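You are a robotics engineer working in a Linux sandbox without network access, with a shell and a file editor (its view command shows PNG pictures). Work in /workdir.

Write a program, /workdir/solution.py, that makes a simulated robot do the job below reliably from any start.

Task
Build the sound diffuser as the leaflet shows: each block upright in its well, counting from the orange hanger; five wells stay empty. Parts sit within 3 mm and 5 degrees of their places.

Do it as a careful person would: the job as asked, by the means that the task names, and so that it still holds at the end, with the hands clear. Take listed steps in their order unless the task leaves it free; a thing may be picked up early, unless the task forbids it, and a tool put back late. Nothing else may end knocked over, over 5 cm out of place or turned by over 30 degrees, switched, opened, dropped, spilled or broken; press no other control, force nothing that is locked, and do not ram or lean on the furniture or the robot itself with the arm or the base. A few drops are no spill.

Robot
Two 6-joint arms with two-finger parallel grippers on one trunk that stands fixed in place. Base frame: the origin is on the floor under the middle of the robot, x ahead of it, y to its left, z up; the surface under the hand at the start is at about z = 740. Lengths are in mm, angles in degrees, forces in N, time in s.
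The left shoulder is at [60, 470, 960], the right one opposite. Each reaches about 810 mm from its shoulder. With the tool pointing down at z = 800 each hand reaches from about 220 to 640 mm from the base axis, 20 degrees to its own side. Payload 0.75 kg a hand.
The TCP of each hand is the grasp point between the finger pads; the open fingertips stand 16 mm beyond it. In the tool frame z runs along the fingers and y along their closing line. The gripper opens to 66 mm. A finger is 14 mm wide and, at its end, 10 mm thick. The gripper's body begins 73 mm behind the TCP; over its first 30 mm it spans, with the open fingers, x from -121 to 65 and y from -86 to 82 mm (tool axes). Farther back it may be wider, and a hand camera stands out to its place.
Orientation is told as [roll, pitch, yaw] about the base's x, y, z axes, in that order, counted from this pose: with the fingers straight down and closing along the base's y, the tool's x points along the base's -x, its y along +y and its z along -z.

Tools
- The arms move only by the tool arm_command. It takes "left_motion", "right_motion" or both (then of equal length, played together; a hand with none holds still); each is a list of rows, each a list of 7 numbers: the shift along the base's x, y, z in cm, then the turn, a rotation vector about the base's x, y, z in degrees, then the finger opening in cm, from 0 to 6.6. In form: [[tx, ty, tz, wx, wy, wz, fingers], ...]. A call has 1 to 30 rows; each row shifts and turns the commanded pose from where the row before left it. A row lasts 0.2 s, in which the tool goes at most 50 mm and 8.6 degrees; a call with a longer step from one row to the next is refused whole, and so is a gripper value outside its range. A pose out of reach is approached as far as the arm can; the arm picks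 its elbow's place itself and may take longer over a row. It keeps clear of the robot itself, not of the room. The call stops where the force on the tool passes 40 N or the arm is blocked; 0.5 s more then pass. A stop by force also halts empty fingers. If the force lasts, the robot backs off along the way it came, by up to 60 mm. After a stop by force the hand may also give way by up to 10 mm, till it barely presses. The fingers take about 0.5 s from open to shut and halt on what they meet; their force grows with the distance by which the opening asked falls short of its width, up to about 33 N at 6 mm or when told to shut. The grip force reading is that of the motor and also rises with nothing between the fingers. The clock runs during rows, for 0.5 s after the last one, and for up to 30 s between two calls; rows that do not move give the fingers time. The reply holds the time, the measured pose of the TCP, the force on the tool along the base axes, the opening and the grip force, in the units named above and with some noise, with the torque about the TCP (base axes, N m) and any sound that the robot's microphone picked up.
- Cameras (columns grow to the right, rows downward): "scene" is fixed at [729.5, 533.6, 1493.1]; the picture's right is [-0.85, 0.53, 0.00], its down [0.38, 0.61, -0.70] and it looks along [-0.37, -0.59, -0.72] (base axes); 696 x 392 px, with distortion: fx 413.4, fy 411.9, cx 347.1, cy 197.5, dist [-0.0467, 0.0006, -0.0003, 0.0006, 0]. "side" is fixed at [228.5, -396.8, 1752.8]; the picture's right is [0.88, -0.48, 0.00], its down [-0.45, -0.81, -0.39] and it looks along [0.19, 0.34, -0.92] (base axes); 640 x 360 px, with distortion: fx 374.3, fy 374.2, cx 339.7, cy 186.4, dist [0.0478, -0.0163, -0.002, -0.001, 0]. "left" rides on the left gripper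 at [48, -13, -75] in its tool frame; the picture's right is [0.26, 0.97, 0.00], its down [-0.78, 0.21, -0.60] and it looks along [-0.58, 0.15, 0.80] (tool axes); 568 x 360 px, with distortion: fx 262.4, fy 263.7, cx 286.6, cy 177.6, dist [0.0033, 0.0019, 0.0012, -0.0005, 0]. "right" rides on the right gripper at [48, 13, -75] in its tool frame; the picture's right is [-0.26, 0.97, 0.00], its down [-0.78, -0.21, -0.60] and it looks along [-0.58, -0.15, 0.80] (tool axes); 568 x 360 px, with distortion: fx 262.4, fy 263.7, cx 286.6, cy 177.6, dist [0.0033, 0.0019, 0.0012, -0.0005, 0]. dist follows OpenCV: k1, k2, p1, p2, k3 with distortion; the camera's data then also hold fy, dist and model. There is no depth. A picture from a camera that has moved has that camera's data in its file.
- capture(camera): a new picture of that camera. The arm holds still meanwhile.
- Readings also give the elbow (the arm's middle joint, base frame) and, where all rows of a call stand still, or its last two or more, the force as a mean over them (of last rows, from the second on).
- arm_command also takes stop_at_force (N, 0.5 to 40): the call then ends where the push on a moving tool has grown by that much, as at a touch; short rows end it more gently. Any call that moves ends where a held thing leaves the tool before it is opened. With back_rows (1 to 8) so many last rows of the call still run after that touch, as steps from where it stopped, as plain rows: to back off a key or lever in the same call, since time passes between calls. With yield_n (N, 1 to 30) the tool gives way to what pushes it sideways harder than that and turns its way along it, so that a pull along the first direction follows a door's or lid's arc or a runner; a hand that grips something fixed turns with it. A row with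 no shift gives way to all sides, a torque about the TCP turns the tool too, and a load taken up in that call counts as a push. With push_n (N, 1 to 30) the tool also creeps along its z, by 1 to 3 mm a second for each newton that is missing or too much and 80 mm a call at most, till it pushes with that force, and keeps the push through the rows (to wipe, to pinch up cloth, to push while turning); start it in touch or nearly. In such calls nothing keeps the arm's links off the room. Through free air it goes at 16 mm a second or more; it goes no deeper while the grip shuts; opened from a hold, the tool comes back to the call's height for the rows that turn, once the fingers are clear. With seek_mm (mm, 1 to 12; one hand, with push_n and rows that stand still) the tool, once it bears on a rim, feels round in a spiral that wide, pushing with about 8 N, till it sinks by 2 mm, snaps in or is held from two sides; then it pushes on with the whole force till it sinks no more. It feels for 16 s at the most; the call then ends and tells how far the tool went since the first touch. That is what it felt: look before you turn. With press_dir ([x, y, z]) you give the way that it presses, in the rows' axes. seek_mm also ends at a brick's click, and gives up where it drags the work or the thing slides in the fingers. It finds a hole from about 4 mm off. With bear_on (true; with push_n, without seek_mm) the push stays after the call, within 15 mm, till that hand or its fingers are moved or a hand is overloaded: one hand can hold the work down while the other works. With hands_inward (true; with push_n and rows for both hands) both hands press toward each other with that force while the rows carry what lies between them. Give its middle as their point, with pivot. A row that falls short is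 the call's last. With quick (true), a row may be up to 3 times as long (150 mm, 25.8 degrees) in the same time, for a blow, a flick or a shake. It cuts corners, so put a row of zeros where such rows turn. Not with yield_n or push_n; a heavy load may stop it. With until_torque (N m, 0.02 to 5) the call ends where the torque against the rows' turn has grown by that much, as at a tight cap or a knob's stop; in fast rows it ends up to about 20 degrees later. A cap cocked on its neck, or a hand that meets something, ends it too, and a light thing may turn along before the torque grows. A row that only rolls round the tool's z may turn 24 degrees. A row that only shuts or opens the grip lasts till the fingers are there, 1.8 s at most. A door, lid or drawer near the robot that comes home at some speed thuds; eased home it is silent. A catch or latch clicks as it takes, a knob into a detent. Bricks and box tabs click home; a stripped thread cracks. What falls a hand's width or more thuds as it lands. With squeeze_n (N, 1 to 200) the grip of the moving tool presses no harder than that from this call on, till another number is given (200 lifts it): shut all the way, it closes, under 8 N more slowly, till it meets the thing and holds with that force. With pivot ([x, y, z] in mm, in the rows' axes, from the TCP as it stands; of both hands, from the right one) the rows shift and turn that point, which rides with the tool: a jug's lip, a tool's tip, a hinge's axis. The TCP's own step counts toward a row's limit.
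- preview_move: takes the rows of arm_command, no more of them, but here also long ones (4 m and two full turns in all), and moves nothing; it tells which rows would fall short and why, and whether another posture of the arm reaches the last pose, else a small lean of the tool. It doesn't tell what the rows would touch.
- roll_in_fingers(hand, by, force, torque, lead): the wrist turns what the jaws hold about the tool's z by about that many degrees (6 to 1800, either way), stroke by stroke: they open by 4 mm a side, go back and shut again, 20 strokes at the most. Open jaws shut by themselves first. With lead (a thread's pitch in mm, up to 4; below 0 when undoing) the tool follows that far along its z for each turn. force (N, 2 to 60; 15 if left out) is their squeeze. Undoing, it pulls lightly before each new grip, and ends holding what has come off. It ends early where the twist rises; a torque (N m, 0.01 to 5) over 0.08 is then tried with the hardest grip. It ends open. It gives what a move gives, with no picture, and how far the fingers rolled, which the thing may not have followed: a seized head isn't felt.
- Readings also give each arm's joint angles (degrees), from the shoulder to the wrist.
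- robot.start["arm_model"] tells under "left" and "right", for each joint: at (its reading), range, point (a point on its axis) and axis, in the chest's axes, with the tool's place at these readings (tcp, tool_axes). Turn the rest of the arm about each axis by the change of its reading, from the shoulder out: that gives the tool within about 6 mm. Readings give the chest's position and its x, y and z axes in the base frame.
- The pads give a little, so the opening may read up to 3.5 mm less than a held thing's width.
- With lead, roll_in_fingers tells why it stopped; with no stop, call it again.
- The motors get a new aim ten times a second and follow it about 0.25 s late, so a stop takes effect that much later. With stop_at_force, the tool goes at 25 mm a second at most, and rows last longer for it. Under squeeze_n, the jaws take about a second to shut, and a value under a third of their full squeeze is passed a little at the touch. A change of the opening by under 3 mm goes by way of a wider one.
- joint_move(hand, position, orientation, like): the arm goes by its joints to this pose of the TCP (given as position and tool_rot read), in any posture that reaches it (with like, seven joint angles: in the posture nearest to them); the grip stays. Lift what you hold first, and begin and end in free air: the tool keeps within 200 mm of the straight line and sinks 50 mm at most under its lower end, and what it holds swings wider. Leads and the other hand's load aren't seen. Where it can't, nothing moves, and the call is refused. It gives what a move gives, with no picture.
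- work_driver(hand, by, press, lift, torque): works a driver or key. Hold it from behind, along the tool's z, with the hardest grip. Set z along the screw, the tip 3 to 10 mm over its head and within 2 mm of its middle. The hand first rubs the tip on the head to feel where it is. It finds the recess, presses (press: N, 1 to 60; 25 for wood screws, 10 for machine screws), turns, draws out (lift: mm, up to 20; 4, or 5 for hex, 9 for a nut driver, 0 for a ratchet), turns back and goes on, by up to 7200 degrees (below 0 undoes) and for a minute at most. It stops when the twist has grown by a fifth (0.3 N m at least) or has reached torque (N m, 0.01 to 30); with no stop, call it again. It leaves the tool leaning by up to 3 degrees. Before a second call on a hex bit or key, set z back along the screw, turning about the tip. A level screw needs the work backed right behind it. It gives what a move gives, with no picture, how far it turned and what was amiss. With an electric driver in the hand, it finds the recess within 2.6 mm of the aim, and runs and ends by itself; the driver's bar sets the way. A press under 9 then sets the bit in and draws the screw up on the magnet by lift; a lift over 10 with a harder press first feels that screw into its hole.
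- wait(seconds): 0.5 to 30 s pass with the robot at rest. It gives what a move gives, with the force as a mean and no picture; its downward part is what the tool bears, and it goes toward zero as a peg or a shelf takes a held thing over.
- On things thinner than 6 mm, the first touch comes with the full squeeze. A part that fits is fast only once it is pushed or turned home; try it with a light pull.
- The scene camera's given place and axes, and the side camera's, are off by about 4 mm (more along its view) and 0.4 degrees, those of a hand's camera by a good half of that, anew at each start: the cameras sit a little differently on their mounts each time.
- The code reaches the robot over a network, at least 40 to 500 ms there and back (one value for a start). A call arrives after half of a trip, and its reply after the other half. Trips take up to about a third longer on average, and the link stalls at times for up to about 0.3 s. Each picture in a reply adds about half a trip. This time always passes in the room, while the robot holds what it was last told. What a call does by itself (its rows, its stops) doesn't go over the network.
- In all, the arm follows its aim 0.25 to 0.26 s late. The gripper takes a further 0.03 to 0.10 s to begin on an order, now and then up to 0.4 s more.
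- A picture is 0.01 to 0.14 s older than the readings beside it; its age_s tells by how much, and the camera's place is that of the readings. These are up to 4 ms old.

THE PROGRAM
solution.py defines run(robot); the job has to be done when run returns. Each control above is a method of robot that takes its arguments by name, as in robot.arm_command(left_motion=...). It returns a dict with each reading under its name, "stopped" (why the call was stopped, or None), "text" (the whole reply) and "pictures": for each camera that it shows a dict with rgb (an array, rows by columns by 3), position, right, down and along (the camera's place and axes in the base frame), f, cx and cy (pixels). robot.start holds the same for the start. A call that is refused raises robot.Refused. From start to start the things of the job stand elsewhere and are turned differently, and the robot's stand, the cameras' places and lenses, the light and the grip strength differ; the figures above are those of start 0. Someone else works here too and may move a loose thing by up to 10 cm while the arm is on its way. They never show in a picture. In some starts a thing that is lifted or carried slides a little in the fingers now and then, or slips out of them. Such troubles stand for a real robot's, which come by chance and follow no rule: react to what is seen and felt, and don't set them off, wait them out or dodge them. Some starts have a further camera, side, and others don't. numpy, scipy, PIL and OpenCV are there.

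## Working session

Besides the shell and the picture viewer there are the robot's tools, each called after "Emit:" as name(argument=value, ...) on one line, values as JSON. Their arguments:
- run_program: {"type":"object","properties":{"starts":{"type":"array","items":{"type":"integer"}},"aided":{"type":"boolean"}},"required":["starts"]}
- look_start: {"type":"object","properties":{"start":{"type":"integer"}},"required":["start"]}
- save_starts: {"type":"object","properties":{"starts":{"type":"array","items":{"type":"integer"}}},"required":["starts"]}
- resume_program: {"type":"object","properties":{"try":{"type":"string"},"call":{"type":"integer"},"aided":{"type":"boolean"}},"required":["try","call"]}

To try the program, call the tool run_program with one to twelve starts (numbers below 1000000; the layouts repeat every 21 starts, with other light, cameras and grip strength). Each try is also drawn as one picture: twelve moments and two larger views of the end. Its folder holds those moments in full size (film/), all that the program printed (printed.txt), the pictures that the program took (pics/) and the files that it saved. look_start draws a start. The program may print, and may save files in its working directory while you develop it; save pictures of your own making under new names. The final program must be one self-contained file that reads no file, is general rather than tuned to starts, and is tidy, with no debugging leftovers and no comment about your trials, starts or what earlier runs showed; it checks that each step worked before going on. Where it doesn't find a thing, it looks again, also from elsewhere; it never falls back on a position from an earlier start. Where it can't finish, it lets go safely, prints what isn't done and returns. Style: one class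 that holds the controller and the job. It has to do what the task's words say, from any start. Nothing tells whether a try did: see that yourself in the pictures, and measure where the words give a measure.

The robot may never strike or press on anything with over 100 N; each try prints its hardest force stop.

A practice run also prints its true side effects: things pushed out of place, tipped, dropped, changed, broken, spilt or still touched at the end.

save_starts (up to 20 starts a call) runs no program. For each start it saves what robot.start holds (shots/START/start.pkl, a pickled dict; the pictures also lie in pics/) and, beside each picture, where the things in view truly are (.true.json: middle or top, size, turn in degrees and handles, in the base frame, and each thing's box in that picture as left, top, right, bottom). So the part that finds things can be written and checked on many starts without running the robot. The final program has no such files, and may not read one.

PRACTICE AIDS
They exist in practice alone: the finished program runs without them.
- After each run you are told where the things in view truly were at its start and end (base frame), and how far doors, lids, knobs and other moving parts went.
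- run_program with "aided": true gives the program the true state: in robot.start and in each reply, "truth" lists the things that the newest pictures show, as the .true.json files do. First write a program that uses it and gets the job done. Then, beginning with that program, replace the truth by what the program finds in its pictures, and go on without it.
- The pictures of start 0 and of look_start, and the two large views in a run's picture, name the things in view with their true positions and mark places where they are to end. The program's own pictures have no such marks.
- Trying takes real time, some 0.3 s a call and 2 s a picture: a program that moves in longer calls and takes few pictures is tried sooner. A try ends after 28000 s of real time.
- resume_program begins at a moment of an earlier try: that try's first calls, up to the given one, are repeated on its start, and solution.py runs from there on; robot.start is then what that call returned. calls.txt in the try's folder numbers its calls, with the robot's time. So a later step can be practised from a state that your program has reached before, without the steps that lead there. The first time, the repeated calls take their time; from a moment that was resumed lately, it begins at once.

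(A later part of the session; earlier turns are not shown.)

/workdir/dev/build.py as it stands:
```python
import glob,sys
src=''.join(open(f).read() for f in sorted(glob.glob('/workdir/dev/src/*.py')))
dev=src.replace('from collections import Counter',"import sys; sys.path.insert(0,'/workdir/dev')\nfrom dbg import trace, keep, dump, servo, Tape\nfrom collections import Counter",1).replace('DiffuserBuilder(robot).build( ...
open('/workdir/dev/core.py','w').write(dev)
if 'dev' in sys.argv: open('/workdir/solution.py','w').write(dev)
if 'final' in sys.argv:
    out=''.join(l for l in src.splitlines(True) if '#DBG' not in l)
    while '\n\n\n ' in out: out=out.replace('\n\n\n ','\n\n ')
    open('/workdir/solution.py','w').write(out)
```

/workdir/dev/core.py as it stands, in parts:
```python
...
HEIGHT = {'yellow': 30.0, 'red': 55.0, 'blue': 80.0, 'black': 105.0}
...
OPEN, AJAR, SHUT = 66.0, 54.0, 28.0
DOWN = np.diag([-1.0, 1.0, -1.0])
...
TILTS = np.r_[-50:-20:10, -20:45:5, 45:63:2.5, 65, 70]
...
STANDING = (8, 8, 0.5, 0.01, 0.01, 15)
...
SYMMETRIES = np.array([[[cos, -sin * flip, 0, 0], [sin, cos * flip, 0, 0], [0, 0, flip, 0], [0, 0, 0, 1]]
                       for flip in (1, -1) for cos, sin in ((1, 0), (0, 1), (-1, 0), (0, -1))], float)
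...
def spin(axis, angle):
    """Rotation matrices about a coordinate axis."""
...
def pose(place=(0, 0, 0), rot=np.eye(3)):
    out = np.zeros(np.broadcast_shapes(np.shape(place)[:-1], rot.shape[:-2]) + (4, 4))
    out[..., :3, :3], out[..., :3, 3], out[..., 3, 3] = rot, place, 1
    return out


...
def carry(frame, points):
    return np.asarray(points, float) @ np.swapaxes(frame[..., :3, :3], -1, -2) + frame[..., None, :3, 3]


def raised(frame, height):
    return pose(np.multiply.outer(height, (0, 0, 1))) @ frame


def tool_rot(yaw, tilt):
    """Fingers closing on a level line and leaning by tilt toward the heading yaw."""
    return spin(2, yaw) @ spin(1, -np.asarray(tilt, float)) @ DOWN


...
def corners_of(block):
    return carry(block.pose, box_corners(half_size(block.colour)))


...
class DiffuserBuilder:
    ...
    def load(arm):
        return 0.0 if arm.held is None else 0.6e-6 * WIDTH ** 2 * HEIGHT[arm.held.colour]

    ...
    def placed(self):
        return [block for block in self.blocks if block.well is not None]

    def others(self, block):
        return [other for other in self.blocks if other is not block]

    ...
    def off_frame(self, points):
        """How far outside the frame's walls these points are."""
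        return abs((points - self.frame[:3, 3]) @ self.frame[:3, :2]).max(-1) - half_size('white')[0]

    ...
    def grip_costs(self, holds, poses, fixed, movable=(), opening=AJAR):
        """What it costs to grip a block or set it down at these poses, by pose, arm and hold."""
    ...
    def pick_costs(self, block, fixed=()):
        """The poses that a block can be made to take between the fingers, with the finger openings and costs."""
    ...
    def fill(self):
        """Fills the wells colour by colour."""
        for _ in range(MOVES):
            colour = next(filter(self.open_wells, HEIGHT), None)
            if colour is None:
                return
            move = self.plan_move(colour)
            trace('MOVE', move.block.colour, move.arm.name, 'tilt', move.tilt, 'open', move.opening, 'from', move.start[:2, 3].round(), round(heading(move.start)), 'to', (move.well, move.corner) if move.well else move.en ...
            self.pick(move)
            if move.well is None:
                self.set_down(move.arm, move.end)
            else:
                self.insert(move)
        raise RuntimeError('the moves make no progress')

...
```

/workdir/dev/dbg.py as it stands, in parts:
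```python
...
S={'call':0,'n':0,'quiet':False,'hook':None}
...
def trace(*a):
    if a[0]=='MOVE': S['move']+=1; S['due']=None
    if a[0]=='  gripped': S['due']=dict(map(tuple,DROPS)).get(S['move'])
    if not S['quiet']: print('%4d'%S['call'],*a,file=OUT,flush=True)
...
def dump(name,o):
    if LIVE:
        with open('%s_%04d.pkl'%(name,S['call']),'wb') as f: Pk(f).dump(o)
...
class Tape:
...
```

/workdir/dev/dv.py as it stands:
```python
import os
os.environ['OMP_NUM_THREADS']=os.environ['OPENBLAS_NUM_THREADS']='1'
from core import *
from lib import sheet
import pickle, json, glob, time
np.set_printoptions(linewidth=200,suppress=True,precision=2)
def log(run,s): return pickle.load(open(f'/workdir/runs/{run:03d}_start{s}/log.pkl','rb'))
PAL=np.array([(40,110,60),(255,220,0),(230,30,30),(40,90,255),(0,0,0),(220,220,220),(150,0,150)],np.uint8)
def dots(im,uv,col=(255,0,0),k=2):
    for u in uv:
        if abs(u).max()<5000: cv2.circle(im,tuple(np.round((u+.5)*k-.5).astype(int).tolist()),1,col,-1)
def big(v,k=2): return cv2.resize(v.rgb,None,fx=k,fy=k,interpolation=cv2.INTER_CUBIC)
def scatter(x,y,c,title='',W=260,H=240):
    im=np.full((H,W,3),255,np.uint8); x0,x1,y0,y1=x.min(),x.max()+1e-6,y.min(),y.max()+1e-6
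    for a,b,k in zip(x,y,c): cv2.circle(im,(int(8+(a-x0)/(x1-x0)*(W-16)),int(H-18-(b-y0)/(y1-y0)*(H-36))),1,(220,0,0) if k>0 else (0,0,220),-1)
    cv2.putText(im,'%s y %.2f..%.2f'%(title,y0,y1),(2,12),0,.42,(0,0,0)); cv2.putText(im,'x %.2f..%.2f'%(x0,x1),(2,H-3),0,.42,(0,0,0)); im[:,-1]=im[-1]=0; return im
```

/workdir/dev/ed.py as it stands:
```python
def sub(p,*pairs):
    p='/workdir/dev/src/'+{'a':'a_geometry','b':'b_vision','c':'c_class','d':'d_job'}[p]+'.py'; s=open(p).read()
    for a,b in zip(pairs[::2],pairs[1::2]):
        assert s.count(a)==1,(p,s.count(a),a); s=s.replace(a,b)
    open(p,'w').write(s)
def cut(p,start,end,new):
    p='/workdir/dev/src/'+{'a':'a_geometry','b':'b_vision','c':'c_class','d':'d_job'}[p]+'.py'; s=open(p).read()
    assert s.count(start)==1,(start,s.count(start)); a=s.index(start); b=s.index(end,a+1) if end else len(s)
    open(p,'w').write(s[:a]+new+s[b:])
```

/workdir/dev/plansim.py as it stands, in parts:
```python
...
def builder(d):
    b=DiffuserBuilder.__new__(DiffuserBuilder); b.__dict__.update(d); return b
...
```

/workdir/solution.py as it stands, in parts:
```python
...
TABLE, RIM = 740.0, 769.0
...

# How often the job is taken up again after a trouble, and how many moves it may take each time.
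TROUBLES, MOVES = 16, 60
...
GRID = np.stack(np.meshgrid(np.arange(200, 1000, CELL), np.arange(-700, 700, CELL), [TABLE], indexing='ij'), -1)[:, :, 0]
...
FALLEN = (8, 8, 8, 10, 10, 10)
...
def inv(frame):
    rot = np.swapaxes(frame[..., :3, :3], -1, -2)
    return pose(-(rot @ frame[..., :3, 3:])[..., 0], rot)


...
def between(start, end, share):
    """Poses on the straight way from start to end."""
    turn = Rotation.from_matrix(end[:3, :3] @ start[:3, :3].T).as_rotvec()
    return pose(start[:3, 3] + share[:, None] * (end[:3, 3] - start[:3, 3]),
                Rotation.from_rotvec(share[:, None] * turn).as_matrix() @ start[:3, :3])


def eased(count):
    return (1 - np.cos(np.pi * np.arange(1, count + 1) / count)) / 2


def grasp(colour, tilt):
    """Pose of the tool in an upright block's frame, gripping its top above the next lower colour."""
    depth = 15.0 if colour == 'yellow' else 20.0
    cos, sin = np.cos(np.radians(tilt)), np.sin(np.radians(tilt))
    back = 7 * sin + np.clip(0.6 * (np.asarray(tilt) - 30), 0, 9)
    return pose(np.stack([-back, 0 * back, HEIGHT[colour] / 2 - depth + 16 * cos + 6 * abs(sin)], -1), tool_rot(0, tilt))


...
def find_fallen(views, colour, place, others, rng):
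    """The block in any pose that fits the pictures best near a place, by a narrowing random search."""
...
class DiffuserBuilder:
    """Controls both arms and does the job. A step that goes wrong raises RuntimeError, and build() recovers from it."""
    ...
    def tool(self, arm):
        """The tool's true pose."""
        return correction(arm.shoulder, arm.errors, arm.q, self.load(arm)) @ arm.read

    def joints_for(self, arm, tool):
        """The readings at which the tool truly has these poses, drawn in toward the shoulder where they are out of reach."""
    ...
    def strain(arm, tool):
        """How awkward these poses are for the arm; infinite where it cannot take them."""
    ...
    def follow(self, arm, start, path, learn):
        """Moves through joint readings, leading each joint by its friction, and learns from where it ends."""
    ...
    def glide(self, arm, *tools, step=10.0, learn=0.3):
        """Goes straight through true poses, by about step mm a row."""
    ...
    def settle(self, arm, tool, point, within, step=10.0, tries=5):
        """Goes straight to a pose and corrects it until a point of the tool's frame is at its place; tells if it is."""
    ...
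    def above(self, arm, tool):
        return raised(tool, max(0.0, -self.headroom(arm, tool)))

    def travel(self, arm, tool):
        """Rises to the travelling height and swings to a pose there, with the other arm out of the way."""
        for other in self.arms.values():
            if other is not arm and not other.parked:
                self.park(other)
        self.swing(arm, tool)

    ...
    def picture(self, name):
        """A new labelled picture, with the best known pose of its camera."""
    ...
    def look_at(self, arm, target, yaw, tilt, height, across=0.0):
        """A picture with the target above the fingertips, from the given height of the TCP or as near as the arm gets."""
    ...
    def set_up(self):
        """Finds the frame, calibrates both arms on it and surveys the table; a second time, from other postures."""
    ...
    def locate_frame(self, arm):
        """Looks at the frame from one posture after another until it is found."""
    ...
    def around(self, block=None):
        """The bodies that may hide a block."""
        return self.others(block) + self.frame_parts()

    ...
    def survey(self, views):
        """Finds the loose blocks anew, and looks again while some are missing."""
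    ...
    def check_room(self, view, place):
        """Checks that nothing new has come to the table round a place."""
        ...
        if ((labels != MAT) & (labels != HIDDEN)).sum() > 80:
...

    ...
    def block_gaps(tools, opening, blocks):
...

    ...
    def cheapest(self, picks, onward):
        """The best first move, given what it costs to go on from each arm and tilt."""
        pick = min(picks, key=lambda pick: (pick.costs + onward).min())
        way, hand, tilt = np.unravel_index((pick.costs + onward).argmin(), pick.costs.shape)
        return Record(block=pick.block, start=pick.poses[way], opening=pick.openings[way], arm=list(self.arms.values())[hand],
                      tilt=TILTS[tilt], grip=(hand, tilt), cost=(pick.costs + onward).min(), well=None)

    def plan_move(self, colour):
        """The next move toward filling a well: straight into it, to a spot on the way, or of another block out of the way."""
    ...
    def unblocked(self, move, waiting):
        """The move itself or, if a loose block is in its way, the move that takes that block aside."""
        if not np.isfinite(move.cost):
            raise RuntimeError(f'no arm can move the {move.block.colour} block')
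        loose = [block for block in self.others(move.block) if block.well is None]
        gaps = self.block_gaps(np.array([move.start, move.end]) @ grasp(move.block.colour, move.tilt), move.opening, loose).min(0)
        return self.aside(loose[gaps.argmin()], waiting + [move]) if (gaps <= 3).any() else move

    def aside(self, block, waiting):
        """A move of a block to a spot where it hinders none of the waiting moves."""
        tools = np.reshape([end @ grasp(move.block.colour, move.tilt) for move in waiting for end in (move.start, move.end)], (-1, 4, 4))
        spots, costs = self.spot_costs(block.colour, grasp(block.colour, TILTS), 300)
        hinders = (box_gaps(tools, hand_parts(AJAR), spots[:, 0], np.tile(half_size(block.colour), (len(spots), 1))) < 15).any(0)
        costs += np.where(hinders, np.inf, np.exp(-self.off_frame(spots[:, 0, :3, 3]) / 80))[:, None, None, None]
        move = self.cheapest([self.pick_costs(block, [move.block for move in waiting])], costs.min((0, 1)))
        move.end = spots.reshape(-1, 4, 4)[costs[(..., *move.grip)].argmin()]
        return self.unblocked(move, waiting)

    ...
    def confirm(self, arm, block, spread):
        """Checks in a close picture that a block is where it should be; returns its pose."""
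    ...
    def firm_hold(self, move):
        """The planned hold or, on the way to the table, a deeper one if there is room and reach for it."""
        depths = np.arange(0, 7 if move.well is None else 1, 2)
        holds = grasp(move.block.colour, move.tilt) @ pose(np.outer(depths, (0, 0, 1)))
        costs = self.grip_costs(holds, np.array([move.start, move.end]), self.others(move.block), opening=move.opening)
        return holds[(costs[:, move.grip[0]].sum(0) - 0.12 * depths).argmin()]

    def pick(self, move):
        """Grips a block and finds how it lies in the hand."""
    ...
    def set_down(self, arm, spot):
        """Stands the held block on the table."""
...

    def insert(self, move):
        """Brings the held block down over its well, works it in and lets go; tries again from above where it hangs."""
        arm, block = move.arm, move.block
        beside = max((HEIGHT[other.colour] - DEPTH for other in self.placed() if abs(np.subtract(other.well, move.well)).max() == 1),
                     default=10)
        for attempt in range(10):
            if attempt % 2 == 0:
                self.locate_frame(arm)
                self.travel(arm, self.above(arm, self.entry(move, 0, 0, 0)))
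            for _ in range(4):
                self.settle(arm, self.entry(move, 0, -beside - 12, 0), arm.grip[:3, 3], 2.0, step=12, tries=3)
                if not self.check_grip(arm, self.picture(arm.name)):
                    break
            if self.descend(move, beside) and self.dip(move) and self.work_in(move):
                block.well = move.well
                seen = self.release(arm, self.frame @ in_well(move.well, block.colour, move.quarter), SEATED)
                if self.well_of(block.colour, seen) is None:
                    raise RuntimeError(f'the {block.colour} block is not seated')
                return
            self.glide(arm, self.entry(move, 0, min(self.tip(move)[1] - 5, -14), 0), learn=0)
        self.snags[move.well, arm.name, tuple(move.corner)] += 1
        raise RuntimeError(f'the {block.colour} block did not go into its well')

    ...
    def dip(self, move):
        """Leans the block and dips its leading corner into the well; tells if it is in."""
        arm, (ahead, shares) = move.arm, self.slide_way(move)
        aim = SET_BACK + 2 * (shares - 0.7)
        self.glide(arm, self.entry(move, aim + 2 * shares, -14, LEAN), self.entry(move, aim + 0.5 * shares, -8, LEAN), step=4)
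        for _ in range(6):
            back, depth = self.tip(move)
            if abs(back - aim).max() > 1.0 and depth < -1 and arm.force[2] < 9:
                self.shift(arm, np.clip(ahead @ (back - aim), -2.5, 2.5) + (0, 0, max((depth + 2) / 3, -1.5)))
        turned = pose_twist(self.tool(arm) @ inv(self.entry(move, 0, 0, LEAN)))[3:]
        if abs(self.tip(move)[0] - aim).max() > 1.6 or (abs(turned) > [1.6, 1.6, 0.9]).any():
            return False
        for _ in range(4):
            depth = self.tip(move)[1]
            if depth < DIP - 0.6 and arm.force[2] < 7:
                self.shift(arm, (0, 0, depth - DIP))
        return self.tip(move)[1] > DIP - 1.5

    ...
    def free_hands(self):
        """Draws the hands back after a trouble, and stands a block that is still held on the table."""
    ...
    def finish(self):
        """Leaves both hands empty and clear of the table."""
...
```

```bash
cd /workdir/dev; cat > fe.py <<'E'
from plansim import *
import dbg,gzip; dbg.S['quiet']=True
from collections import Counter
part=int(sys.argv[1]); C=pickle.load(gzip.open(f'/tmp/falls{part}.pkl.gz')); N=Counter(); bad=[]
for n,(run,kind,i,s) in enumerate(C):
    b=builder(pickle.loads(s)); k=b.blocks[i]
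    if k.pose[0,3]<278: N['floor']+=1; continue
    c=b.pick_costs(k).costs.min(0)[:,(TILTS>-45)&(TILTS<61)].min()
    up='stand' if k.spread==STANDING else 'lying'
    N[kind,up,'inf' if np.isinf(c) else 'hi' if c>5 else 'ok']+=1
    if np.isinf(c): bad.append((run,kind,i,s)); print(run,k.colour,kind,k.pose[:3,3].round(),k.pose[:3,2],'off %.0f'%b.off_frame(corners_of(k)).min(),'frame',b.frame[:2,3].round())
print(sorted(N.items(),key=str)); pickle.dump(bad,open(f'/tmp/bad{part}.pkl','wb'))
E
(python fe.py 0 > o1.txt 2>&1 &) ; python fe.py 1 > o2.txt 2>&1; sleep 3; tail -n 45 o1.txt; tail -n 1 o2.txt
```

```text
26 yellow free [ 663. -113.  759.] [ 0.23 -0.97  0.  ] off 66 frame [ 468. -122.]
26 red free [ 736. -478.  759.] [ 0.11 -0.99  0.  ] off 220 frame [ 468. -122.]
26 blue free [605.  76. 759.] [-0.85 -0.53  0.  ] off 54 frame [ 468. -122.]
26 blue free [649.  13. 759.] [-0.49 -0.87  0.  ] off 38 frame [ 468. -122.]
26 blue free [283. -27. 759.] [-0.86  0.51  0.  ] off 34 frame [ 468. -122.]
28 yellow free [317. -79. 759.] [0.87 0.49 0.  ] off 20 frame [466. -74.]
28 yellow free [303. -97. 759.] [-0.53 -0.85  0.  ] off 32 frame [466. -74.]
28 yellow free [613.  78. 759.] [0.73 0.68 0.  ] off 42 frame [466. -74.]
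28 red touch [ 373. -205.  759.] [ 0.96 -0.28  0.  ] off 7 frame [466. -74.]
28 black free [ 723. -460.  759.] [ 0.13 -0.99  0.  ] off 225 frame [466. -74.]
29 black touch [335.  -8. 759.] [0.1  0.99 0.  ] off 8 frame [474.  24.]
29 yellow free [349.  46. 759.] [ 0.99 -0.11  0.  ] off 1 frame [474.  24.]
29 red free [658.  60. 759.] [-0.4  -0.92  0.  ] off 48 frame [474.  24.]
29 red free [645.  91. 759.] [-0.86 -0.51  0.  ] off 31 frame [474.  24.]
29 blue free [654.   1. 759.] [-0.59  0.8   0.  ] off 34 frame [474.  24.]
29 blue free [346. 145. 759.] [-0.96 -0.29  0.  ] off 8 frame [474.  24.]
32 yellow free [676.  47. 759.] [0.98 0.18 0.  ] off 81 frame [470. -32.]
32 yellow free [703.  40. 759.] [0.14 0.99 0.  ] off 105 frame [470. -32.]
32 yellow free [320.  21. 759.] [-0.49  0.87  0.  ] off 19 frame [470. -32.]
32 yellow free [324.  -7. 759.] [0.05 1.   0.  ] off 20 frame [470. -32.]
32 yellow touch [339.  -4. 759.] [0.45 0.89 0.  ] off 0 frame [470. -32.]
32 red free [ 644. -163.  759.] [-0.55  0.84  0.  ] off 36 frame [470. -32.]
32 blue free [360. 117. 759.] [ 0.91 -0.41  0.  ] off 8 frame [470. -32.]
32 blue touch [318.  23. 759.] [0.88 0.48 0.  ] off 1 frame [470. -32.]
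32 black free [654. -47. 792.] [0. 0. 1.] off 50 frame [470. -32.]
32 black touch [631. -71. 759.] [-0.77 -0.63  0.  ] off 1 frame [470. -32.]
35 blue touch [641.  38. 759.] [-0.65 -0.76  0.  ] off 24 frame [470.  22.]
35 blue free [357. 172. 759.] [-0.64  0.77  0.  ] off -0 frame [470.  22.]
35 black free [ 606. -138.  759.] [-0.56  0.83  0.  ] off 16 frame [470.  22.]
35 black free [289.  10. 759.] [-0.62  0.79  0.  ] off 27 frame [470.  22.]
35 black touch [318. -34. 759.] [0.53 0.85 0.  ] off 1 frame [470.  22.]
35 black touch [ 345. -188.  759.] [0.84 0.54 0.  ] off 59 frame [470.  22.]
37 black touch [ 335. -118.  759.] [0.99 0.1  0.  ] off 3 frame [462.  16.]
37 black touch [302. -99. 759.] [0.95 0.32 0.  ] off 9 frame [462.  16.]
37 yellow touch [540. 146. 759.] [-0.95 -0.32  0.  ] off 0 frame [462.  16.]
37 yellow free [576. 160. 759.] [ 0.98 -0.22  0.  ] off 17 frame [462.  16.]
37 blue touch [320.  87. 759.] [0.44 0.9  0.  ] off 0 frame [462.  16.]
37 black free [651. -26. 759.] [0.19 0.98 0.  ] off 53 frame [462.  16.]
37 black touch [311. -36. 759.] [0.53 0.85 0.  ] off 1 frame [462.  16.]
39 yellow free [333.  21. 759.] [0.95 0.3  0.  ] off 8 frame [468. -70.]
39 yellow free [ 602. -151.  759.] [-0.96 -0.27  0.  ] off 8 frame [468. -70.]
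39 blue free [650.  84. 759.] [1.   0.05 0.  ] off 36 frame [468. -70.]
39 blue touch [324. -92. 759.] [0.52 0.86 0.  ] off 0 frame [468. -70.]
39 black touch [ 401. -260.  759.] [-0.9  -0.43  0.  ] off 43 frame [468. -70.]
[('floor', 12), (('free', 'lying', 'hi'), 33), (('free', 'lying', 'inf'), 43), (('free', 'lying', 'ok'), 209), (('free', 'stand', 'inf'), 2), (('free', 'stand', 'ok'), 85), (('lean', 'lying', 'hi'), 1), (('lean', 'lying', 'ok'), 1), (('touch', 'lying', 'hi'), 7), (('touch', 'lying', 'inf'), 18), (('touch', 'lying', 'ok'), 22), (('touch', 'stand', 'ok'), 1)]
[('floor', 9), (('free', 'lying', 'hi'), 31), (('free', 'lying', 'inf'), 46), (('free', 'lying', 'ok'), 235), (('free', 'stand', 'inf'), 1), (('free', 'stand', 'ok'), 86), (('lean', 'lying', 'inf'), 2), (('lean', 'lying', 'ok'), 5), (('touch', 'lying', 'hi'), 5), (('touch', 'lying', 'inf'), 27), (('touch', 'lying', 'ok'), 32), (('touch', 'stand', 'ok'), 1)]
```

```bash
cd /workdir/dev; cat > fg.py <<'E'
from plansim import *
import dbg; dbg.S['quiet']=True
from collections import Counter
def holds(colour,depths=(9,18,28)):
    tilt,along,depth=np.array(list(product(np.arange(20,91,10.),np.linspace(-1,1,5 if HEIGHT[colour]>60 else 3),depths))).T
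    return pose(np.c_[depth-19,0*depth,along*(HEIGHT[colour]/2-9)],tool_rot(0,tilt))@pose((0,0,-16))
def best(b,k,H,skews=(0,-10,10,-20,20),fixed=None):
    mov=[o for o in b.others(k) if o.well is None]; W=k.pose@SYMMETRIES; W=W[W[:,2,0]<.5]; out=np.inf
    H=np.r_[H,H@pose(rot=spin(2,180))]
    for s in skews:
        T=pose(k.pose[:3,3],spin(2,s)@W[:,:3,:3])
        out=min(out,b.grip_costs(H,T,b.placed() if fixed is None else fixed,mov,AJAR+abs(s)/2).min())
    return out
def press(b,k):
    top=corners_of(k)[:,2].max(); L=HEIGHT[k.colour]/2-9
    P=carry(k.pose,[(0,0,z) for z in (-L,0,L)]); P[:,2]=top+3
    y,t=np.array(list(product(range(0,360,15),(0,20,35,50,60,70)))).T
    T=(pose(P)[:,None]@pose(rot=tool_rot(y,t))@pose((0,0,-16))).reshape(-1,4,4)
    T=raised(T,np.tile(7*np.sin(np.radians(t)),3))
    return b.grip_costs(pose(rot=DOWN)[None],T@pose(rot=DOWN),b.placed(),[o for o in b.others(k) if o.well is None],0).min()
N=Counter()
for run,kind,i,s in pickle.load(open(f'/tmp/bad{sys.argv[1]}.pkl','rb')):
    b=builder(pickle.loads(s)); k=b.blocks[i]; t=time.process_time()
    c=best(b,k,holds(k.colour)); t=time.process_time()-t; p=press(b,k)
    N['grip',bool(np.isfinite(c)),'press',bool(np.isfinite(p))]+=1
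    if not c<3: print(run,k.colour,kind,k.pose[:3,3].round(),k.pose[:3,2],'off %.0f'%b.off_frame(corners_of(k)).min(),'frame',b.frame[:2,3].round(),'%.1f'%c,'shallow %.1f'%best(b,k,holds(k.colour,(6,))),'skew %.1f'%best(b,k,holds(k.colour),(-30,30)),'press %.1f'%p,'%.1fs'%t)
print(N)
E
(python fg.py 0 > o1.txt 2>&1 &) ; python fg.py 1 > o2.txt 2>&1; sleep 3; cat o1.txt o2.txt
```

```text
22 yellow free [716. 298. 759.] [ 0.04 -1.    0.  ] off 151 frame [470.  24.] inf shallow inf skew 0.3 press 0.0 0.0s
22 yellow free [714. 257. 759.] [0.2  0.98 0.  ] off 115 frame [470.  24.] inf shallow inf skew inf press 0.0 0.0s
22 black free [702.  38. 759.] [0.86 0.52 0.  ] off 70 frame [470.  24.] inf shallow inf skew inf press inf 0.1s
22 black free [ 740. -301.  759.] [ 0.52 -0.85  0.  ] off 164 frame [470.  24.] inf shallow 0.4 skew 0.3 press 0.0 0.1s
24 yellow free [671.  96. 759.] [0.51 0.86 0.  ] off 74 frame [466. -22.] inf shallow inf skew inf press 0.0 0.0s
24 red free [ 710. -172.  759.] [ 0.54 -0.84  0.  ] off 106 frame [466. -22.] inf shallow inf skew inf press 0.1 0.0s
24 red free [ 709. -119.  759.] [ 0.73 -0.68  0.  ] off 103 frame [466. -22.] inf shallow inf skew inf press 0.2 0.0s
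24 red free [656. -32. 759.] [-0.71  0.7   0.  ] off 50 frame [466. -22.] inf shallow inf skew inf press 0.2 0.0s
24 blue free [841. 213. 759.] [0.91 0.41 0.  ] off 224 frame [466. -22.] inf shallow inf skew inf press inf 0.1s
26 yellow free [378.  26. 759.] [ 1.   -0.03  0.  ] off 22 frame [ 468. -122.] 3.2 shallow 0.8 skew 0.8 press 0.0 0.1s
26 yellow free [326. -52. 759.] [0.04 1.   0.  ] off 15 frame [ 468. -122.] inf shallow 1.2 skew inf press 0.0 0.2s
26 yellow touch [410.   8. 759.] [-0.95 -0.32  0.  ] off -0 frame [ 468. -122.] inf shallow 1.5 skew inf press 0.0 0.1s
26 yellow free [ 663. -113.  759.] [ 0.23 -0.97  0.  ] off 66 frame [ 468. -122.] inf shallow inf skew 0.6 press 0.0 0.0s
26 red free [ 736. -478.  759.] [ 0.11 -0.99  0.  ] off 220 frame [ 468. -122.] inf shallow inf skew 5.6 press 0.0 0.0s
26 blue free [605.  76. 759.] [-0.85 -0.53  0.  ] off 54 frame [ 468. -122.] inf shallow inf skew 0.4 press 0.0 0.1s
26 blue free [649.  13. 759.] [-0.49 -0.87  0.  ] off 38 frame [ 468. -122.] inf shallow inf skew inf press inf 0.1s
28 yellow free [613.  78. 759.] [0.73 0.68 0.  ] off 42 frame [466. -74.] inf shallow inf skew inf press 0.0 0.0s
28 red touch [ 373. -205.  759.] [ 0.96 -0.28  0.  ] off 7 frame [466. -74.] inf shallow 0.7 skew 0.7 press 0.0 0.3s
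28 black free [ 723. -460.  759.] [ 0.13 -0.99  0.  ] off 225 frame [466. -74.] inf shallow inf skew 0.3 press 0.0 0.1s
29 red free [658.  60. 759.] [-0.4  -0.92  0.  ] off 48 frame [474.  24.] inf shallow inf skew inf press 0.1 0.0s
29 red free [645.  91. 759.] [-0.86 -0.51  0.  ] off 31 frame [474.  24.] inf shallow inf skew 0.6 press 0.1 0.0s
29 blue free [654.   1. 759.] [-0.59  0.8   0.  ] off 34 frame [474.  24.] inf shallow inf skew inf press 0.5 0.0s
32 yellow free [676.  47. 759.] [0.98 0.18 0.  ] off 81 frame [470. -32.] inf shallow inf skew 3.0 press 0.2 0.0s
32 yellow free [703.  40. 759.] [0.14 0.99 0.  ] off 105 frame [470. -32.] inf shallow inf skew inf press inf 0.0s
32 yellow free [324.  -7. 759.] [0.05 1.   0.  ] off 20 frame [470. -32.] inf shallow 1.2 skew inf press 0.0 0.1s
32 yellow touch [339.  -4. 759.] [0.45 0.89 0.  ] off 0 frame [470. -32.] inf shallow 1.2 skew inf press 0.0 0.2s
32 red free [ 644. -163.  759.] [-0.55  0.84  0.  ] off 36 frame [470. -32.] inf shallow inf skew 0.7 press 0.0 0.0s
32 black touch [631. -71. 759.] [-0.77 -0.63  0.  ] off 1 frame [470. -32.] inf shallow inf skew inf press 0.2 0.1s
35 blue touch [641.  38. 759.] [-0.65 -0.76  0.  ] off 24 frame [470.  22.] inf shallow inf skew inf press 0.1 0.0s
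35 black free [ 606. -138.  759.] [-0.56  0.83  0.  ] off 16 frame [470.  22.] inf shallow inf skew 0.3 press 0.0 0.1s
37 yellow touch [540. 146. 759.] [-0.95 -0.32  0.  ] off 0 frame [462.  16.] inf shallow 1.7 skew inf press 0.0 0.1s
37 black free [651. -26. 759.] [0.19 0.98 0.  ] off 53 frame [462.  16.] inf shallow inf skew inf press 2.7 0.0s
39 blue free [650.  84. 759.] [1.   0.05 0.  ] off 36 frame [468. -70.] inf shallow inf skew inf press 0.0 0.1s
Counter({('grip', True, 'press', True): 31, ('grip', False, 'press', True): 28, ('grip', False, 'press', False): 4})
23 yellow free [659.  13. 759.] [-0.06 -1.    0.  ] off 69 frame [ 464. -132.] inf shallow inf skew inf press 0.2 0.0s
23 yellow free [675.  33. 759.] [ 0.85 -0.53  0.  ] off 82 frame [ 464. -132.] inf shallow inf skew inf press 0.1 0.0s
23 blue free [410.  -4. 759.] [-1.   -0.03  0.  ] off 1 frame [ 464. -132.] inf shallow inf skew inf press 0.0 0.2s
23 blue touch [ 620. -104.  759.] [-0.85  0.52  0.  ] off 5 frame [ 464. -132.] inf shallow inf skew inf press 0.3 0.1s
23 blue free [ 667. -121.  759.] [ 0.36 -0.93  0.  ] off 63 frame [ 464. -132.] inf shallow inf skew inf press 0.5 0.1s
27 red free [625.  -4. 759.] [-0.47  0.88  0.  ] off 20 frame [468. -30.] inf shallow inf skew inf press 0.1 0.1s
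27 yellow free [701. 106. 759.] [0.74 0.67 0.  ] off 102 frame [468. -30.] inf shallow inf skew inf press 0.2 0.0s
30 yellow free [649. 128. 759.] [0.72 0.69 0.  ] off 75 frame [472. -78.] inf shallow inf skew 2.9 press 0.1 0.0s
30 red free [ 581. -207.  759.] [0.91 0.41 0.  ] off 16 frame [472. -78.] inf shallow inf skew 0.9 press 0.0 0.1s
30 black free [655. -42. 759.] [-0.49 -0.87  0.  ] off 34 frame [472. -78.] inf shallow inf skew inf press inf 0.1s
30 black free [679. -40. 759.] [-0.53 -0.85  0.  ] off 56 frame [472. -78.] inf shallow inf skew inf press inf 0.1s
31 blue free [777. 180. 759.] [ 0.42 -0.91  0.  ] off 185 frame [466. -84.] inf shallow inf skew 0.3 press 0.2 0.1s
34 red free [333.  43. 759.] [0.29 0.96 0.  ] off 2 frame [468. 120.] 3.4 shallow 1.0 skew 0.8 press 0.0 0.2s
34 blue free [725. 246. 759.] [0.25 0.97 0.  ] off 121 frame [468. 120.] inf shallow inf skew inf press 0.0 0.0s
34 black free [687.  68. 759.] [ 0.67 -0.74  0.  ] off 63 frame [468. 120.] inf shallow inf skew inf press inf 0.1s
36 yellow touch [339.   4. 759.] [-0.03 -1.    0.  ] off 0 frame [466. -22.] inf shallow 1.2 skew inf press 0.0 0.1s
36 red free [ 796. -284.  759.] [-0.19  0.98  0.  ] off 199 frame [466. -22.] inf shallow inf skew inf press 0.2 0.0s
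38 blue free [400. 144. 759.] [-1.    0.04  0.  ] off -0 frame [470.  16.] inf shallow 1.2 skew inf press 0.0 0.3s
38 blue free [820. 238. 759.] [ 0.99 -0.16  0.  ] off 201 frame [470.  16.] inf shallow inf skew inf press 0.2 0.1s
40 yellow touch [342.  49. 759.] [ 0.15 -0.99  0.  ] off 0 frame [470.  16.] inf shallow 1.2 skew inf press 0.0 0.1s
40 blue free [662.  89. 759.] [-0.67 -0.74  0.  ] off 44 frame [470.  16.] inf shallow inf skew inf press 0.2 0.0s
54 blue touch [676. 114. 759.] [0.35 0.94 0.  ] off 69 frame [468.  22.] inf shallow inf skew inf press 0.1 0.0s
54 blue touch [627.  33. 759.] [-0.25 -0.97  0.  ] off 24 frame [468.  22.] inf shallow inf skew inf press 0.1 0.0s
Counter({('grip', True, 'press', True): 54, ('grip', False, 'press', True): 19, ('grip', False, 'press', False): 3})
```

```bash
cd /workdir/dev; python - <<'E'
from ed import *
sub('d',"""        return Record(block=pick.block, start=pick.poses[way], opening=pick.openings[way], arm=list(self.arms.values())[hand],
                      tilt=TILTS[tilt], grip=(hand, tilt), cost=(pick.costs + onward).min(), well=None)
""","""        return Record(block=pick.block, start=pick.poses[way], opening=pick.openings[way], arm=list(self.arms.values())[hand],
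                      hold=grasp(pick.block.colour, TILTS[tilt]), grip=(hand, tilt), cost=(pick.costs + onward).min(), well=None)
""",
"np.array([move.start, move.end]) @ grasp(move.block.colour, move.tilt), move.opening","np.array([move.start, move.end]) @ move.hold, move.opening",
"[end @ grasp(move.block.colour, move.tilt) for move","[end @ move.hold for move",
"holds = grasp(move.block.colour, move.tilt) @ pose(","holds = move.hold @ pose(",
"'tilt', move.tilt, 'open'","'tilt', np.degrees(np.arcsin(move.hold[0, 2])).round(1), 'open'",
"""    def insert(self, move):
""","""    def drag(self, move):
        \"\"\"Drags a block over the table by its top, with the shut fingertips.\"\"\"
        arm, block = move.arm, move.block
        start, end = move.start @ move.hold, move.end @ move.hold
        arm.opening = move.opening
        self.travel(arm, self.above(arm, start))
        self.check_room(self.picture(arm.name), move.start[:3, 3])
        self.glide(arm, raised(start, 34), step=15)
        self.confirm(arm, block, block.spread)
        self.settle(arm, start, (0, 0, 0), 2.5, step=6, tries=2)
        self.glide(arm, raised(start, -PRESS), step=4, learn=0)
        trace('  pressed', (self.tool(arm) - start)[:3, 3], 'F', arm.force)  #DBG
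        self.follow(arm, arm.q, self.joints_for(arm, raised(between(start, end, eased(20)), -PRESS)), 0)
        trace('  dragged', (self.tool(arm) - end)[:3, 3], 'F', arm.force)  #DBG
        self.glide(arm, raised(self.tool(arm), 34), step=8, learn=0)
        arm.opening = AJAR

    def insert(self, move):
""")
sub('a',"# How often the job is taken up","""# The fingertips drag a block with their order this far below the height from which they start.
PRESS = 13.0

# How often the job is taken up""")
E
python build.py dev; cat >> ../solution.py <<'E'

def run(robot):
    b=DiffuserBuilder(Tape(robot)); b.free_hands(); b.set_up()
    def refind(k,place,arm):
        V=[b.look_at(arm,np.r_[place[:2],TABLE],y*arm.side,t,990) for y,t in ((0,0),(60,0),(30,20))]; V=[v for v in V if v is not None]
        f=find_fallen(V,k.colour,np.r_[place[:2],TABLE+19],b.around(k),b.rng); trace('  refound',f.pose[:3,3],f.pose[:3,2],f.votes); return f
    for arm,colour in ((b.arms['right'],'black'),(b.arms['left'],'blue')):
        hand=int(arm.name=='right')
        L=[k for k in b.blocks if k.colour==colour]
        # the roomiest place
        P=GRID[(b.room>60)&(b.off_frame(GRID)>70)&(GRID[...,0]<640)&(GRID[...,1]*arm.side<0)&(abs(GRID[...,1])<480)]
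        best=None
        for k in L:
            if b.pick_costs(k).costs[:,hand,TILTS==45].min()>2.5: continue
            d=np.min([np.linalg.norm(P[:,:2]-o.pose[:2,3],axis=1) for o in b.others(k)],0)
            if best is None or d.max()>best[0]: best=(d.max(),k,P[d.argmax()])
        d,k,p=best; trace('place',d,p)
        on=np.full((2,len(TILTS)),np.inf); on[hand,TILTS==45]=0
        m=b.cheapest([b.pick_costs(k)],on); m.end=m.start
        b.pick(m); rad=np.degrees(np.arctan2(*(p-arm.shoulder)[1::-1]))
        spot=pose((*p[:2],TABLE+19),spin(2,rad+180)@spin(1,90)@spin(2,180))
        if (spot@inv(arm.grip))[2,2]>0: spot=spot@pose(rot=spin(2,180))
        trace('tool',(spot@inv(arm.grip))[:3,2])
        b.set_down(arm,spot); k.spread=FALLEN
        for tilt,way in ((0,0),(0,90),(60,180),(60,-90),(35,135),(70,-45)):
            f=refind(k,k.pose[:3,3],arm); k.pose=f.pose
            top=np.r_[k.pose[:2,3],corners_of(k)[:,2].max()+3+7*np.sin(np.radians(tilt))]
            T=pose(top,tool_rot(rad,tilt))@pose((0,0,-16)); sh=spin(2,rad+way)@[45,0,0]
            m=Record(arm=arm,block=k,start=k.pose,end=pose(sh)@k.pose,hold=inv(k.pose)@T,opening=0.0)
            trace('DRAG',tilt,way,'from',k.pose[:3,3],k.pose[:3,2],'to',m.end[:3,3])
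            if b.block_gaps(np.array([m.start,m.end])@m.hold,0,b.others(k)).min()<3 or not np.isfinite(b.strain(arm,np.array([m.start,m.end])@m.hold).max()): trace('skip'); continue
            try: b.drag(m); k.pose=pose(sh*.7)@k.pose
            except RuntimeError as e: trace('TROUBLE',e); arm.opening=AJAR; b.glide(arm,raised(b.tool(arm),40))
        refind(k,k.pose[:3,3],arm)
    b.finish()
E
```

```text
(no output)
```

Emit:
run_program(starts=[1])

```text
start 1: the program crashed; ended at 252 s after 107 calls; force stops 0; side effects: block black is still touched; picture: runs/024_start1/film.png
truly, at the start (base frame, mm): diffuser block middle [338.0, 325.0, 780.0], turned 42.0 degrees; diffuser block middle [562.0, -198.0, 767.0], turned 90.0 degrees; diffuser block middle [443.0, -170.0, 792.0], turned 62.0 degrees; diffuser block middle [296.0, -38.0, 755.0], turned 8.0 degrees; diffuser block middle [429.0, 266.0, 755.0], turned 141.0 degrees; diffuser block middle [646.0, -226.0, 792.0], turned -37.0 degrees; diffuser block middle [618.0, 302.0, 780.0], turned -142.0 degrees; diffuser block middle [488.0, -281.0, 767.0], turned 21.0 degrees; diffuser block middle [343.0, -281.0, 792.0], turned -35.0 degrees; diffuser block middle [645.0, -366.0, 767.0], turned -128.0 degrees; diffuser block middle [314.0, 123.0, 755.0], turned 13.0 degrees; diffuser block middle [549.0, 290.0, 780.0], turned 164.0 degrees; diffuser block middle [669.0, 143.0, 780.0], turned 175.0 degrees; diffuser block middle [688.0, 224.0, 755.0], turned -96.0 degrees; diffuser block middle [534.0, -130.0, 767.0], turned -127.0 degrees; diffuser block middle [725.0, -294.0, 792.0], turned 68.0 degrees
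truly, at the end (base frame, mm): diffuser block middle [338.0, 325.0, 780.0], turned 42.0 degrees; diffuser block middle [562.0, -198.0, 767.0], turned 90.0 degrees; diffuser block middle [443.0, -170.0, 792.0], turned 62.0 degrees; diffuser block middle [296.0, -38.0, 755.0], turned 8.0 degrees; diffuser block middle [429.0, 266.0, 755.0], turned 141.0 degrees; diffuser block middle [646.0, -226.0, 792.0], turned -37.0 degrees; diffuser block middle [618.0, 302.0, 780.0], turned -142.0 degrees; diffuser block middle [488.0, -281.0, 767.0], turned 21.0 degrees; diffuser block middle [332.0, -307.0, 885.0], turned -163.0 degrees; diffuser block middle [645.0, -366.0, 767.0], turned -128.0 degrees; diffuser block middle [314.0, 123.0, 755.0], turned 13.0 degrees; diffuser block middle [549.0, 290.0, 780.0], turned 164.0 degrees; diffuser block middle [669.0, 143.0, 780.0], turned 175.0 degrees; diffuser block middle [688.0, 224.0, 755.0], turned -96.0 degrees; diffuser block middle [534.0, -130.0, 767.0], turned -127.0 degrees; diffuser block middle [725.0, -294.0, 792.0], turned 68.0 degrees
Traceback (most recent call last):
  File "solution.py", line 1567, in run
    b.set_down(arm,spot); k.spread=FALLEN
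    ~~~~~~~~~~^^^^^^^^^^
  File "solution.py", line 1357, in set_down
    self.settle(arm, raised(spot @ inv(arm.grip), 10), arm.grip[:3, 3], 2.5, step=12, tries=2)
    ~~~~~~~~~~~^^^^^^^^^^^^^^^^^^^^^^^^^^^^^^^^^^^^^^^^^^^^^^^^^^^^^^^^^^^^^^^^^^^^^^^^^^^^^^^
  File "solution.py", line 777, in settle
    self.glide(arm, tool, step=step, learn=0.5 if attempt else 0.3)
    ~~~~~~~~~~^^^^^^^^^^^^^^^^^^^^^^^^^^^^^^^^^^^^^^^^^^^^^^^^^^^^^
  File "solution.py", line 757, in glide
    self.follow(arm, path[0], path[1:], learn)
    ~~~~~~~~~~~^^^^^^^^^^^^^^^^^^^^^^^^^^^^^^^
  File "solution.py", line 746, in follow
    self.send(arm, forward(arm.shoulder, np.array(orders)))
    ~~~~~~~~~^^^^^^^^^^^^^^^^^^^^^^^^^^^^^^^^^^^^^^^^^^^^^^
  File "solution.py", line 735, in send
    raise RuntimeError(f"the {arm.name} arm fell short: {reply['stopped'] or 'out of reach'}")
RuntimeError: the right arm fell short: out of reach
```

```bash
cd /workdir/runs; ls -d 024*; sed -n '/place/,$p' 024_start1/out.txt | grep -v "settle\|strangers" | cut -c1-170
```

```text
024_start1
  94 place 133.4632735588112 [ 340. -304.  740.]
  94   hold 6 [15.  15.2 15.4 15.6]
  98   confirm [-0.1  0.4 -0.2 -0.   0.   0.7] 56 72 1.00
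 101   gripped 37.4 lies [-0.7 -1.5 -1.8 -0.5 -0.1 -0.1] fit [ 1.2  1.1 -0.4  0.4 -0.5 -0.1] 56 61
 101 tool [ 0.6  0.4 -0.7]
 106   grip [-2.   0.2  0.4  0.2  0.5 -0.1] 59 61 0.62 0 slide 2.5 SLID 
 107 TEXT arm_command None | ["right hand out of reach, approached as far as the arm can: row 3 (row 3: the arm would meet the robot's body; short by 17.0 mm and 3.0 degr
```

```bash
cd /workdir/dev; python - <<'E'
s=open('../solution.py').read()
s=s.replace("(GRID[...,0]<640)&","(GRID[...,0]<660)&(np.linalg.norm(GRID[...,:2]-arm.shoulder[:2],axis=2)>470)&(np.linalg.norm(GRID[...,:2]-arm.shoulder[:2],axis=2)<570)&")
s=s.replace("(abs(GRID[...,1])<480)]","(abs(GRID[...,1])<520)]").replace("(b.room>60)&(b.off_frame(GRID)>70)","(b.room>50)&(b.off_frame(GRID)>50)")
s=s.replace("""        for tilt,way in ((0,0)""","""        for o in sorted([o for o in b.others(k) if np.linalg.norm((o.pose-k.pose)[:2,3])<150],key=lambda o:-HEIGHT[o.colour])[:0]: pass
        for tilt,way in ((0,0)""")
s=s.replace("""        L=[k for k in b.blocks if k.colour==colour]
""","""        for _ in range(6):
            m=b.plan_move(next(filter(b.open_wells,HEIGHT))); b.pick(m); b.set_down(m.arm,m.end) if m.well is None else b.insert(m)
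        L=[k for k in b.blocks if k.colour==colour]
""").replace("((b.arms['right'],'black'),(b.arms['left'],'blue'))","((b.arms['left'],'blue'),(b.arms['right'],'black'))")
open('../solution.py','w').write(s)
E
```

```text
(no output)
```

Emit:
run_program(starts=[1], aided=true)

```text
start 1: the program crashed; ended at 293 s after 125 calls; force stops 0; side effects: none; picture: runs/025_start1/film.png
truly, at the start (base frame, mm): diffuser block middle [338.0, 325.0, 780.0], turned 42.0 degrees; diffuser block middle [562.0, -198.0, 767.0], turned 90.0 degrees; diffuser block middle [443.0, -170.0, 792.0], turned 62.0 degrees; diffuser block middle [296.0, -38.0, 755.0], turned 8.0 degrees; diffuser block middle [429.0, 266.0, 755.0], turned 141.0 degrees; diffuser block middle [646.0, -226.0, 792.0], turned -37.0 degrees; diffuser block middle [618.0, 302.0, 780.0], turned -142.0 degrees; diffuser block middle [488.0, -281.0, 767.0], turned 21.0 degrees; diffuser block middle [343.0, -281.0, 792.0], turned -35.0 degrees; diffuser block middle [645.0, -366.0, 767.0], turned -128.0 degrees; diffuser block middle [314.0, 123.0, 755.0], turned 13.0 degrees; diffuser block middle [549.0, 290.0, 780.0], turned 164.0 degrees; diffuser block middle [669.0, 143.0, 780.0], turned 175.0 degrees; diffuser block middle [688.0, 224.0, 755.0], turned -96.0 degrees; diffuser block middle [534.0, -130.0, 767.0], turned -127.0 degrees; diffuser block middle [725.0, -294.0, 792.0], turned 68.0 degrees
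truly, at the end (base frame, mm): diffuser block middle [338.0, 325.0, 780.0], turned 42.0 degrees; diffuser block middle [562.0, -198.0, 767.0], turned 90.0 degrees; diffuser block middle [443.0, -170.0, 792.0], turned 62.0 degrees; diffuser block middle [549.0, -65.0, 773.0], turned 0.0 degrees; diffuser block middle [371.0, 260.0, 755.0], turned 149.0 degrees; diffuser block middle [646.0, -226.0, 792.0], turned -37.0 degrees; diffuser block middle [618.0, 302.0, 780.0], turned -142.0 degrees; diffuser block middle [488.0, -281.0, 767.0], turned 21.0 degrees; diffuser block middle [343.0, -281.0, 792.0], turned -35.0 degrees; diffuser block middle [645.0, -366.0, 767.0], turned -128.0 degrees; diffuser block middle [314.0, 123.0, 755.0], turned 13.0 degrees; diffuser block middle [549.0, 290.0, 780.0], turned 164.0 degrees; diffuser block middle [669.0, 143.0, 780.0], turned 175.0 degrees; diffuser block middle [688.0, 224.0, 755.0], turned -96.0 degrees; diffuser block middle [534.0, -130.0, 767.0], turned -127.0 degrees; diffuser block middle [725.0, -294.0, 792.0], turned 68.0 degrees
Traceback (most recent call last):
  File "solution.py", line 1553, in run
    m=b.plan_move(next(filter(b.open_wells,HEIGHT))); b.pick(m); b.set_down(m.arm,m.end) if m.well is None else b.insert(m)
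                                                      ~~~~~~^^^
  File "solution.py", line 1309, in pick
    block.pose = self.confirm(arm, block, block.spread) @ squared
                 ~~~~~~~~~~~~^^^^^^^^^^^^^^^^^^^^^^^^^^
  File "solution.py", line 1290, in confirm
    raise RuntimeError(f'a {block.colour} block is not where it should be')
RuntimeError: a yellow block is not where it should be
```

```bash
cd /workdir/runs; ls -d 025*; grep "place\|tool\|DRAG\|refound\|pressed\|dragged\|TROUBLE\|skip" 025_start1/out.txt | cut -c1-170
```

```text
025_start1
```

```bash
cd /workdir/dev; python - <<'E'
s=open('../solution.py').read()
s=s.replace("""            m=b.plan_move(next(filter(b.open_wells,HEIGHT))); b.pick(m); b.set_down(m.arm,m.end) if m.well is None else b.insert(m)
""","""            try: m=b.plan_move(next(filter(b.open_wells,HEIGHT))); b.pick(m); b.set_down(m.arm,m.end) if m.well is None else b.insert(m)
            except RuntimeError as e: trace('TROUBLE',e); b.free_hands(); b.locate_frame(arm); b.survey([])
""")
open('../solution.py','w').write(s)
E
```

```text
(no output)
```

Emit:
run_program(starts=[1], aided=true)

```text
start 1: the program crashed; ended at 645 s after 296 calls; force stops 0; side effects: block blue is still touched; picture: runs/026_start1/film.png
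truly, at the start (base frame, mm): diffuser block middle [338.0, 325.0, 780.0], turned 42.0 degrees; diffuser block middle [562.0, -198.0, 767.0], turned 90.0 degrees; diffuser block middle [443.0, -170.0, 792.0], turned 62.0 degrees; diffuser block middle [296.0, -38.0, 755.0], turned 8.0 degrees; diffuser block middle [429.0, 266.0, 755.0], turned 141.0 degrees; diffuser block middle [646.0, -226.0, 792.0], turned -37.0 degrees; diffuser block middle [618.0, 302.0, 780.0], turned -142.0 degrees; diffuser block middle [488.0, -281.0, 767.0], turned 21.0 degrees; diffuser block middle [343.0, -281.0, 792.0], turned -35.0 degrees; diffuser block middle [645.0, -366.0, 767.0], turned -128.0 degrees; diffuser block middle [314.0, 123.0, 755.0], turned 13.0 degrees; diffuser block middle [549.0, 290.0, 780.0], turned 164.0 degrees; diffuser block middle [669.0, 143.0, 780.0], turned 175.0 degrees; diffuser block middle [688.0, 224.0, 755.0], turned -96.0 degrees; diffuser block middle [534.0, -130.0, 767.0], turned -127.0 degrees; diffuser block middle [725.0, -294.0, 792.0], turned 68.0 degrees
truly, at the end (base frame, mm): diffuser block middle [338.0, 325.0, 780.0], turned 42.0 degrees; diffuser block middle [562.0, -198.0, 767.0], turned 90.0 degrees; diffuser block middle [443.0, -170.0, 792.0], turned 62.0 degrees; diffuser block middle [549.0, -64.0, 773.0], turned 0.0 degrees; diffuser block middle [465.0, -21.0, 773.0], turned 0.0 degrees; diffuser block middle [646.0, -226.0, 792.0], turned -37.0 degrees; diffuser block middle [447.0, 203.0, 894.0], turned -124.0 degrees; diffuser block middle [488.0, -281.0, 767.0], turned 21.0 degrees; diffuser block middle [343.0, -281.0, 792.0], turned -35.0 degrees; diffuser block middle [645.0, -366.0, 767.0], turned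 -128.0 degrees; diffuser block middle [423.0, 21.0, 773.0], turned -90.0 degrees; diffuser block middle [549.0, 290.0, 780.0], turned 164.0 degrees; diffuser block middle [669.0, 143.0, 780.0], turned 175.0 degrees; diffuser block middle [688.0, 224.0, 755.0], turned -96.0 degrees; diffuser block middle [534.0, -130.0, 767.0], turned -127.0 degrees; diffuser block middle [725.0, -294.0, 792.0], turned 68.0 degrees
Traceback (most recent call last):
  File "solution.py", line 1570, in run
    b.set_down(arm,spot); k.spread=FALLEN
    ~~~~~~~~~~^^^^^^^^^^
  File "solution.py", line 1357, in set_down
    self.settle(arm, raised(spot @ inv(arm.grip), 10), arm.grip[:3, 3], 2.5, step=12, tries=2)
    ~~~~~~~~~~~^^^^^^^^^^^^^^^^^^^^^^^^^^^^^^^^^^^^^^^^^^^^^^^^^^^^^^^^^^^^^^^^^^^^^^^^^^^^^^^
  File "solution.py", line 777, in settle
    self.glide(arm, tool, step=step, learn=0.5 if attempt else 0.3)
    ~~~~~~~~~~^^^^^^^^^^^^^^^^^^^^^^^^^^^^^^^^^^^^^^^^^^^^^^^^^^^^^
  File "solution.py", line 757, in glide
    self.follow(arm, path[0], path[1:], learn)
    ~~~~~~~~~~~^^^^^^^^^^^^^^^^^^^^^^^^^^^^^^^
  File "solution.py", line 746, in follow
    self.send(arm, forward(arm.shoulder, np.array(orders)))
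    ~~~~~~~~~^^^^^^^^^^^^^^^^^^^^^^^^^^^^^^^^^^^^^^^^^^^^^^
  File "solution.py", line 735, in send
    raise RuntimeError(f"the {arm.name} arm fell short: {reply['stopped'] or 'out of reach'}")
RuntimeError: the left arm fell short: out of reach
```

```bash
cd /workdir/runs; ls -d 026*; grep "place\|tool\|DRAG\|refound\|pressed\|dragged\|TROUBLE\|skip" 026_start1/out.txt | cut -c1-170
```

```text
026_start1
 216 TROUBLE a yellow block is not where it should be
 282 place 114.49161043440843 [452. 208. 740.]
 290 tool [ 0.6 -0.4 -0.7]
 296 TEXT arm_command None | ["left hand out of reach, approached as far as the arm can: row 2 (row 2: the arm can't take that pose from this posture; short by 4.0 mm and
```

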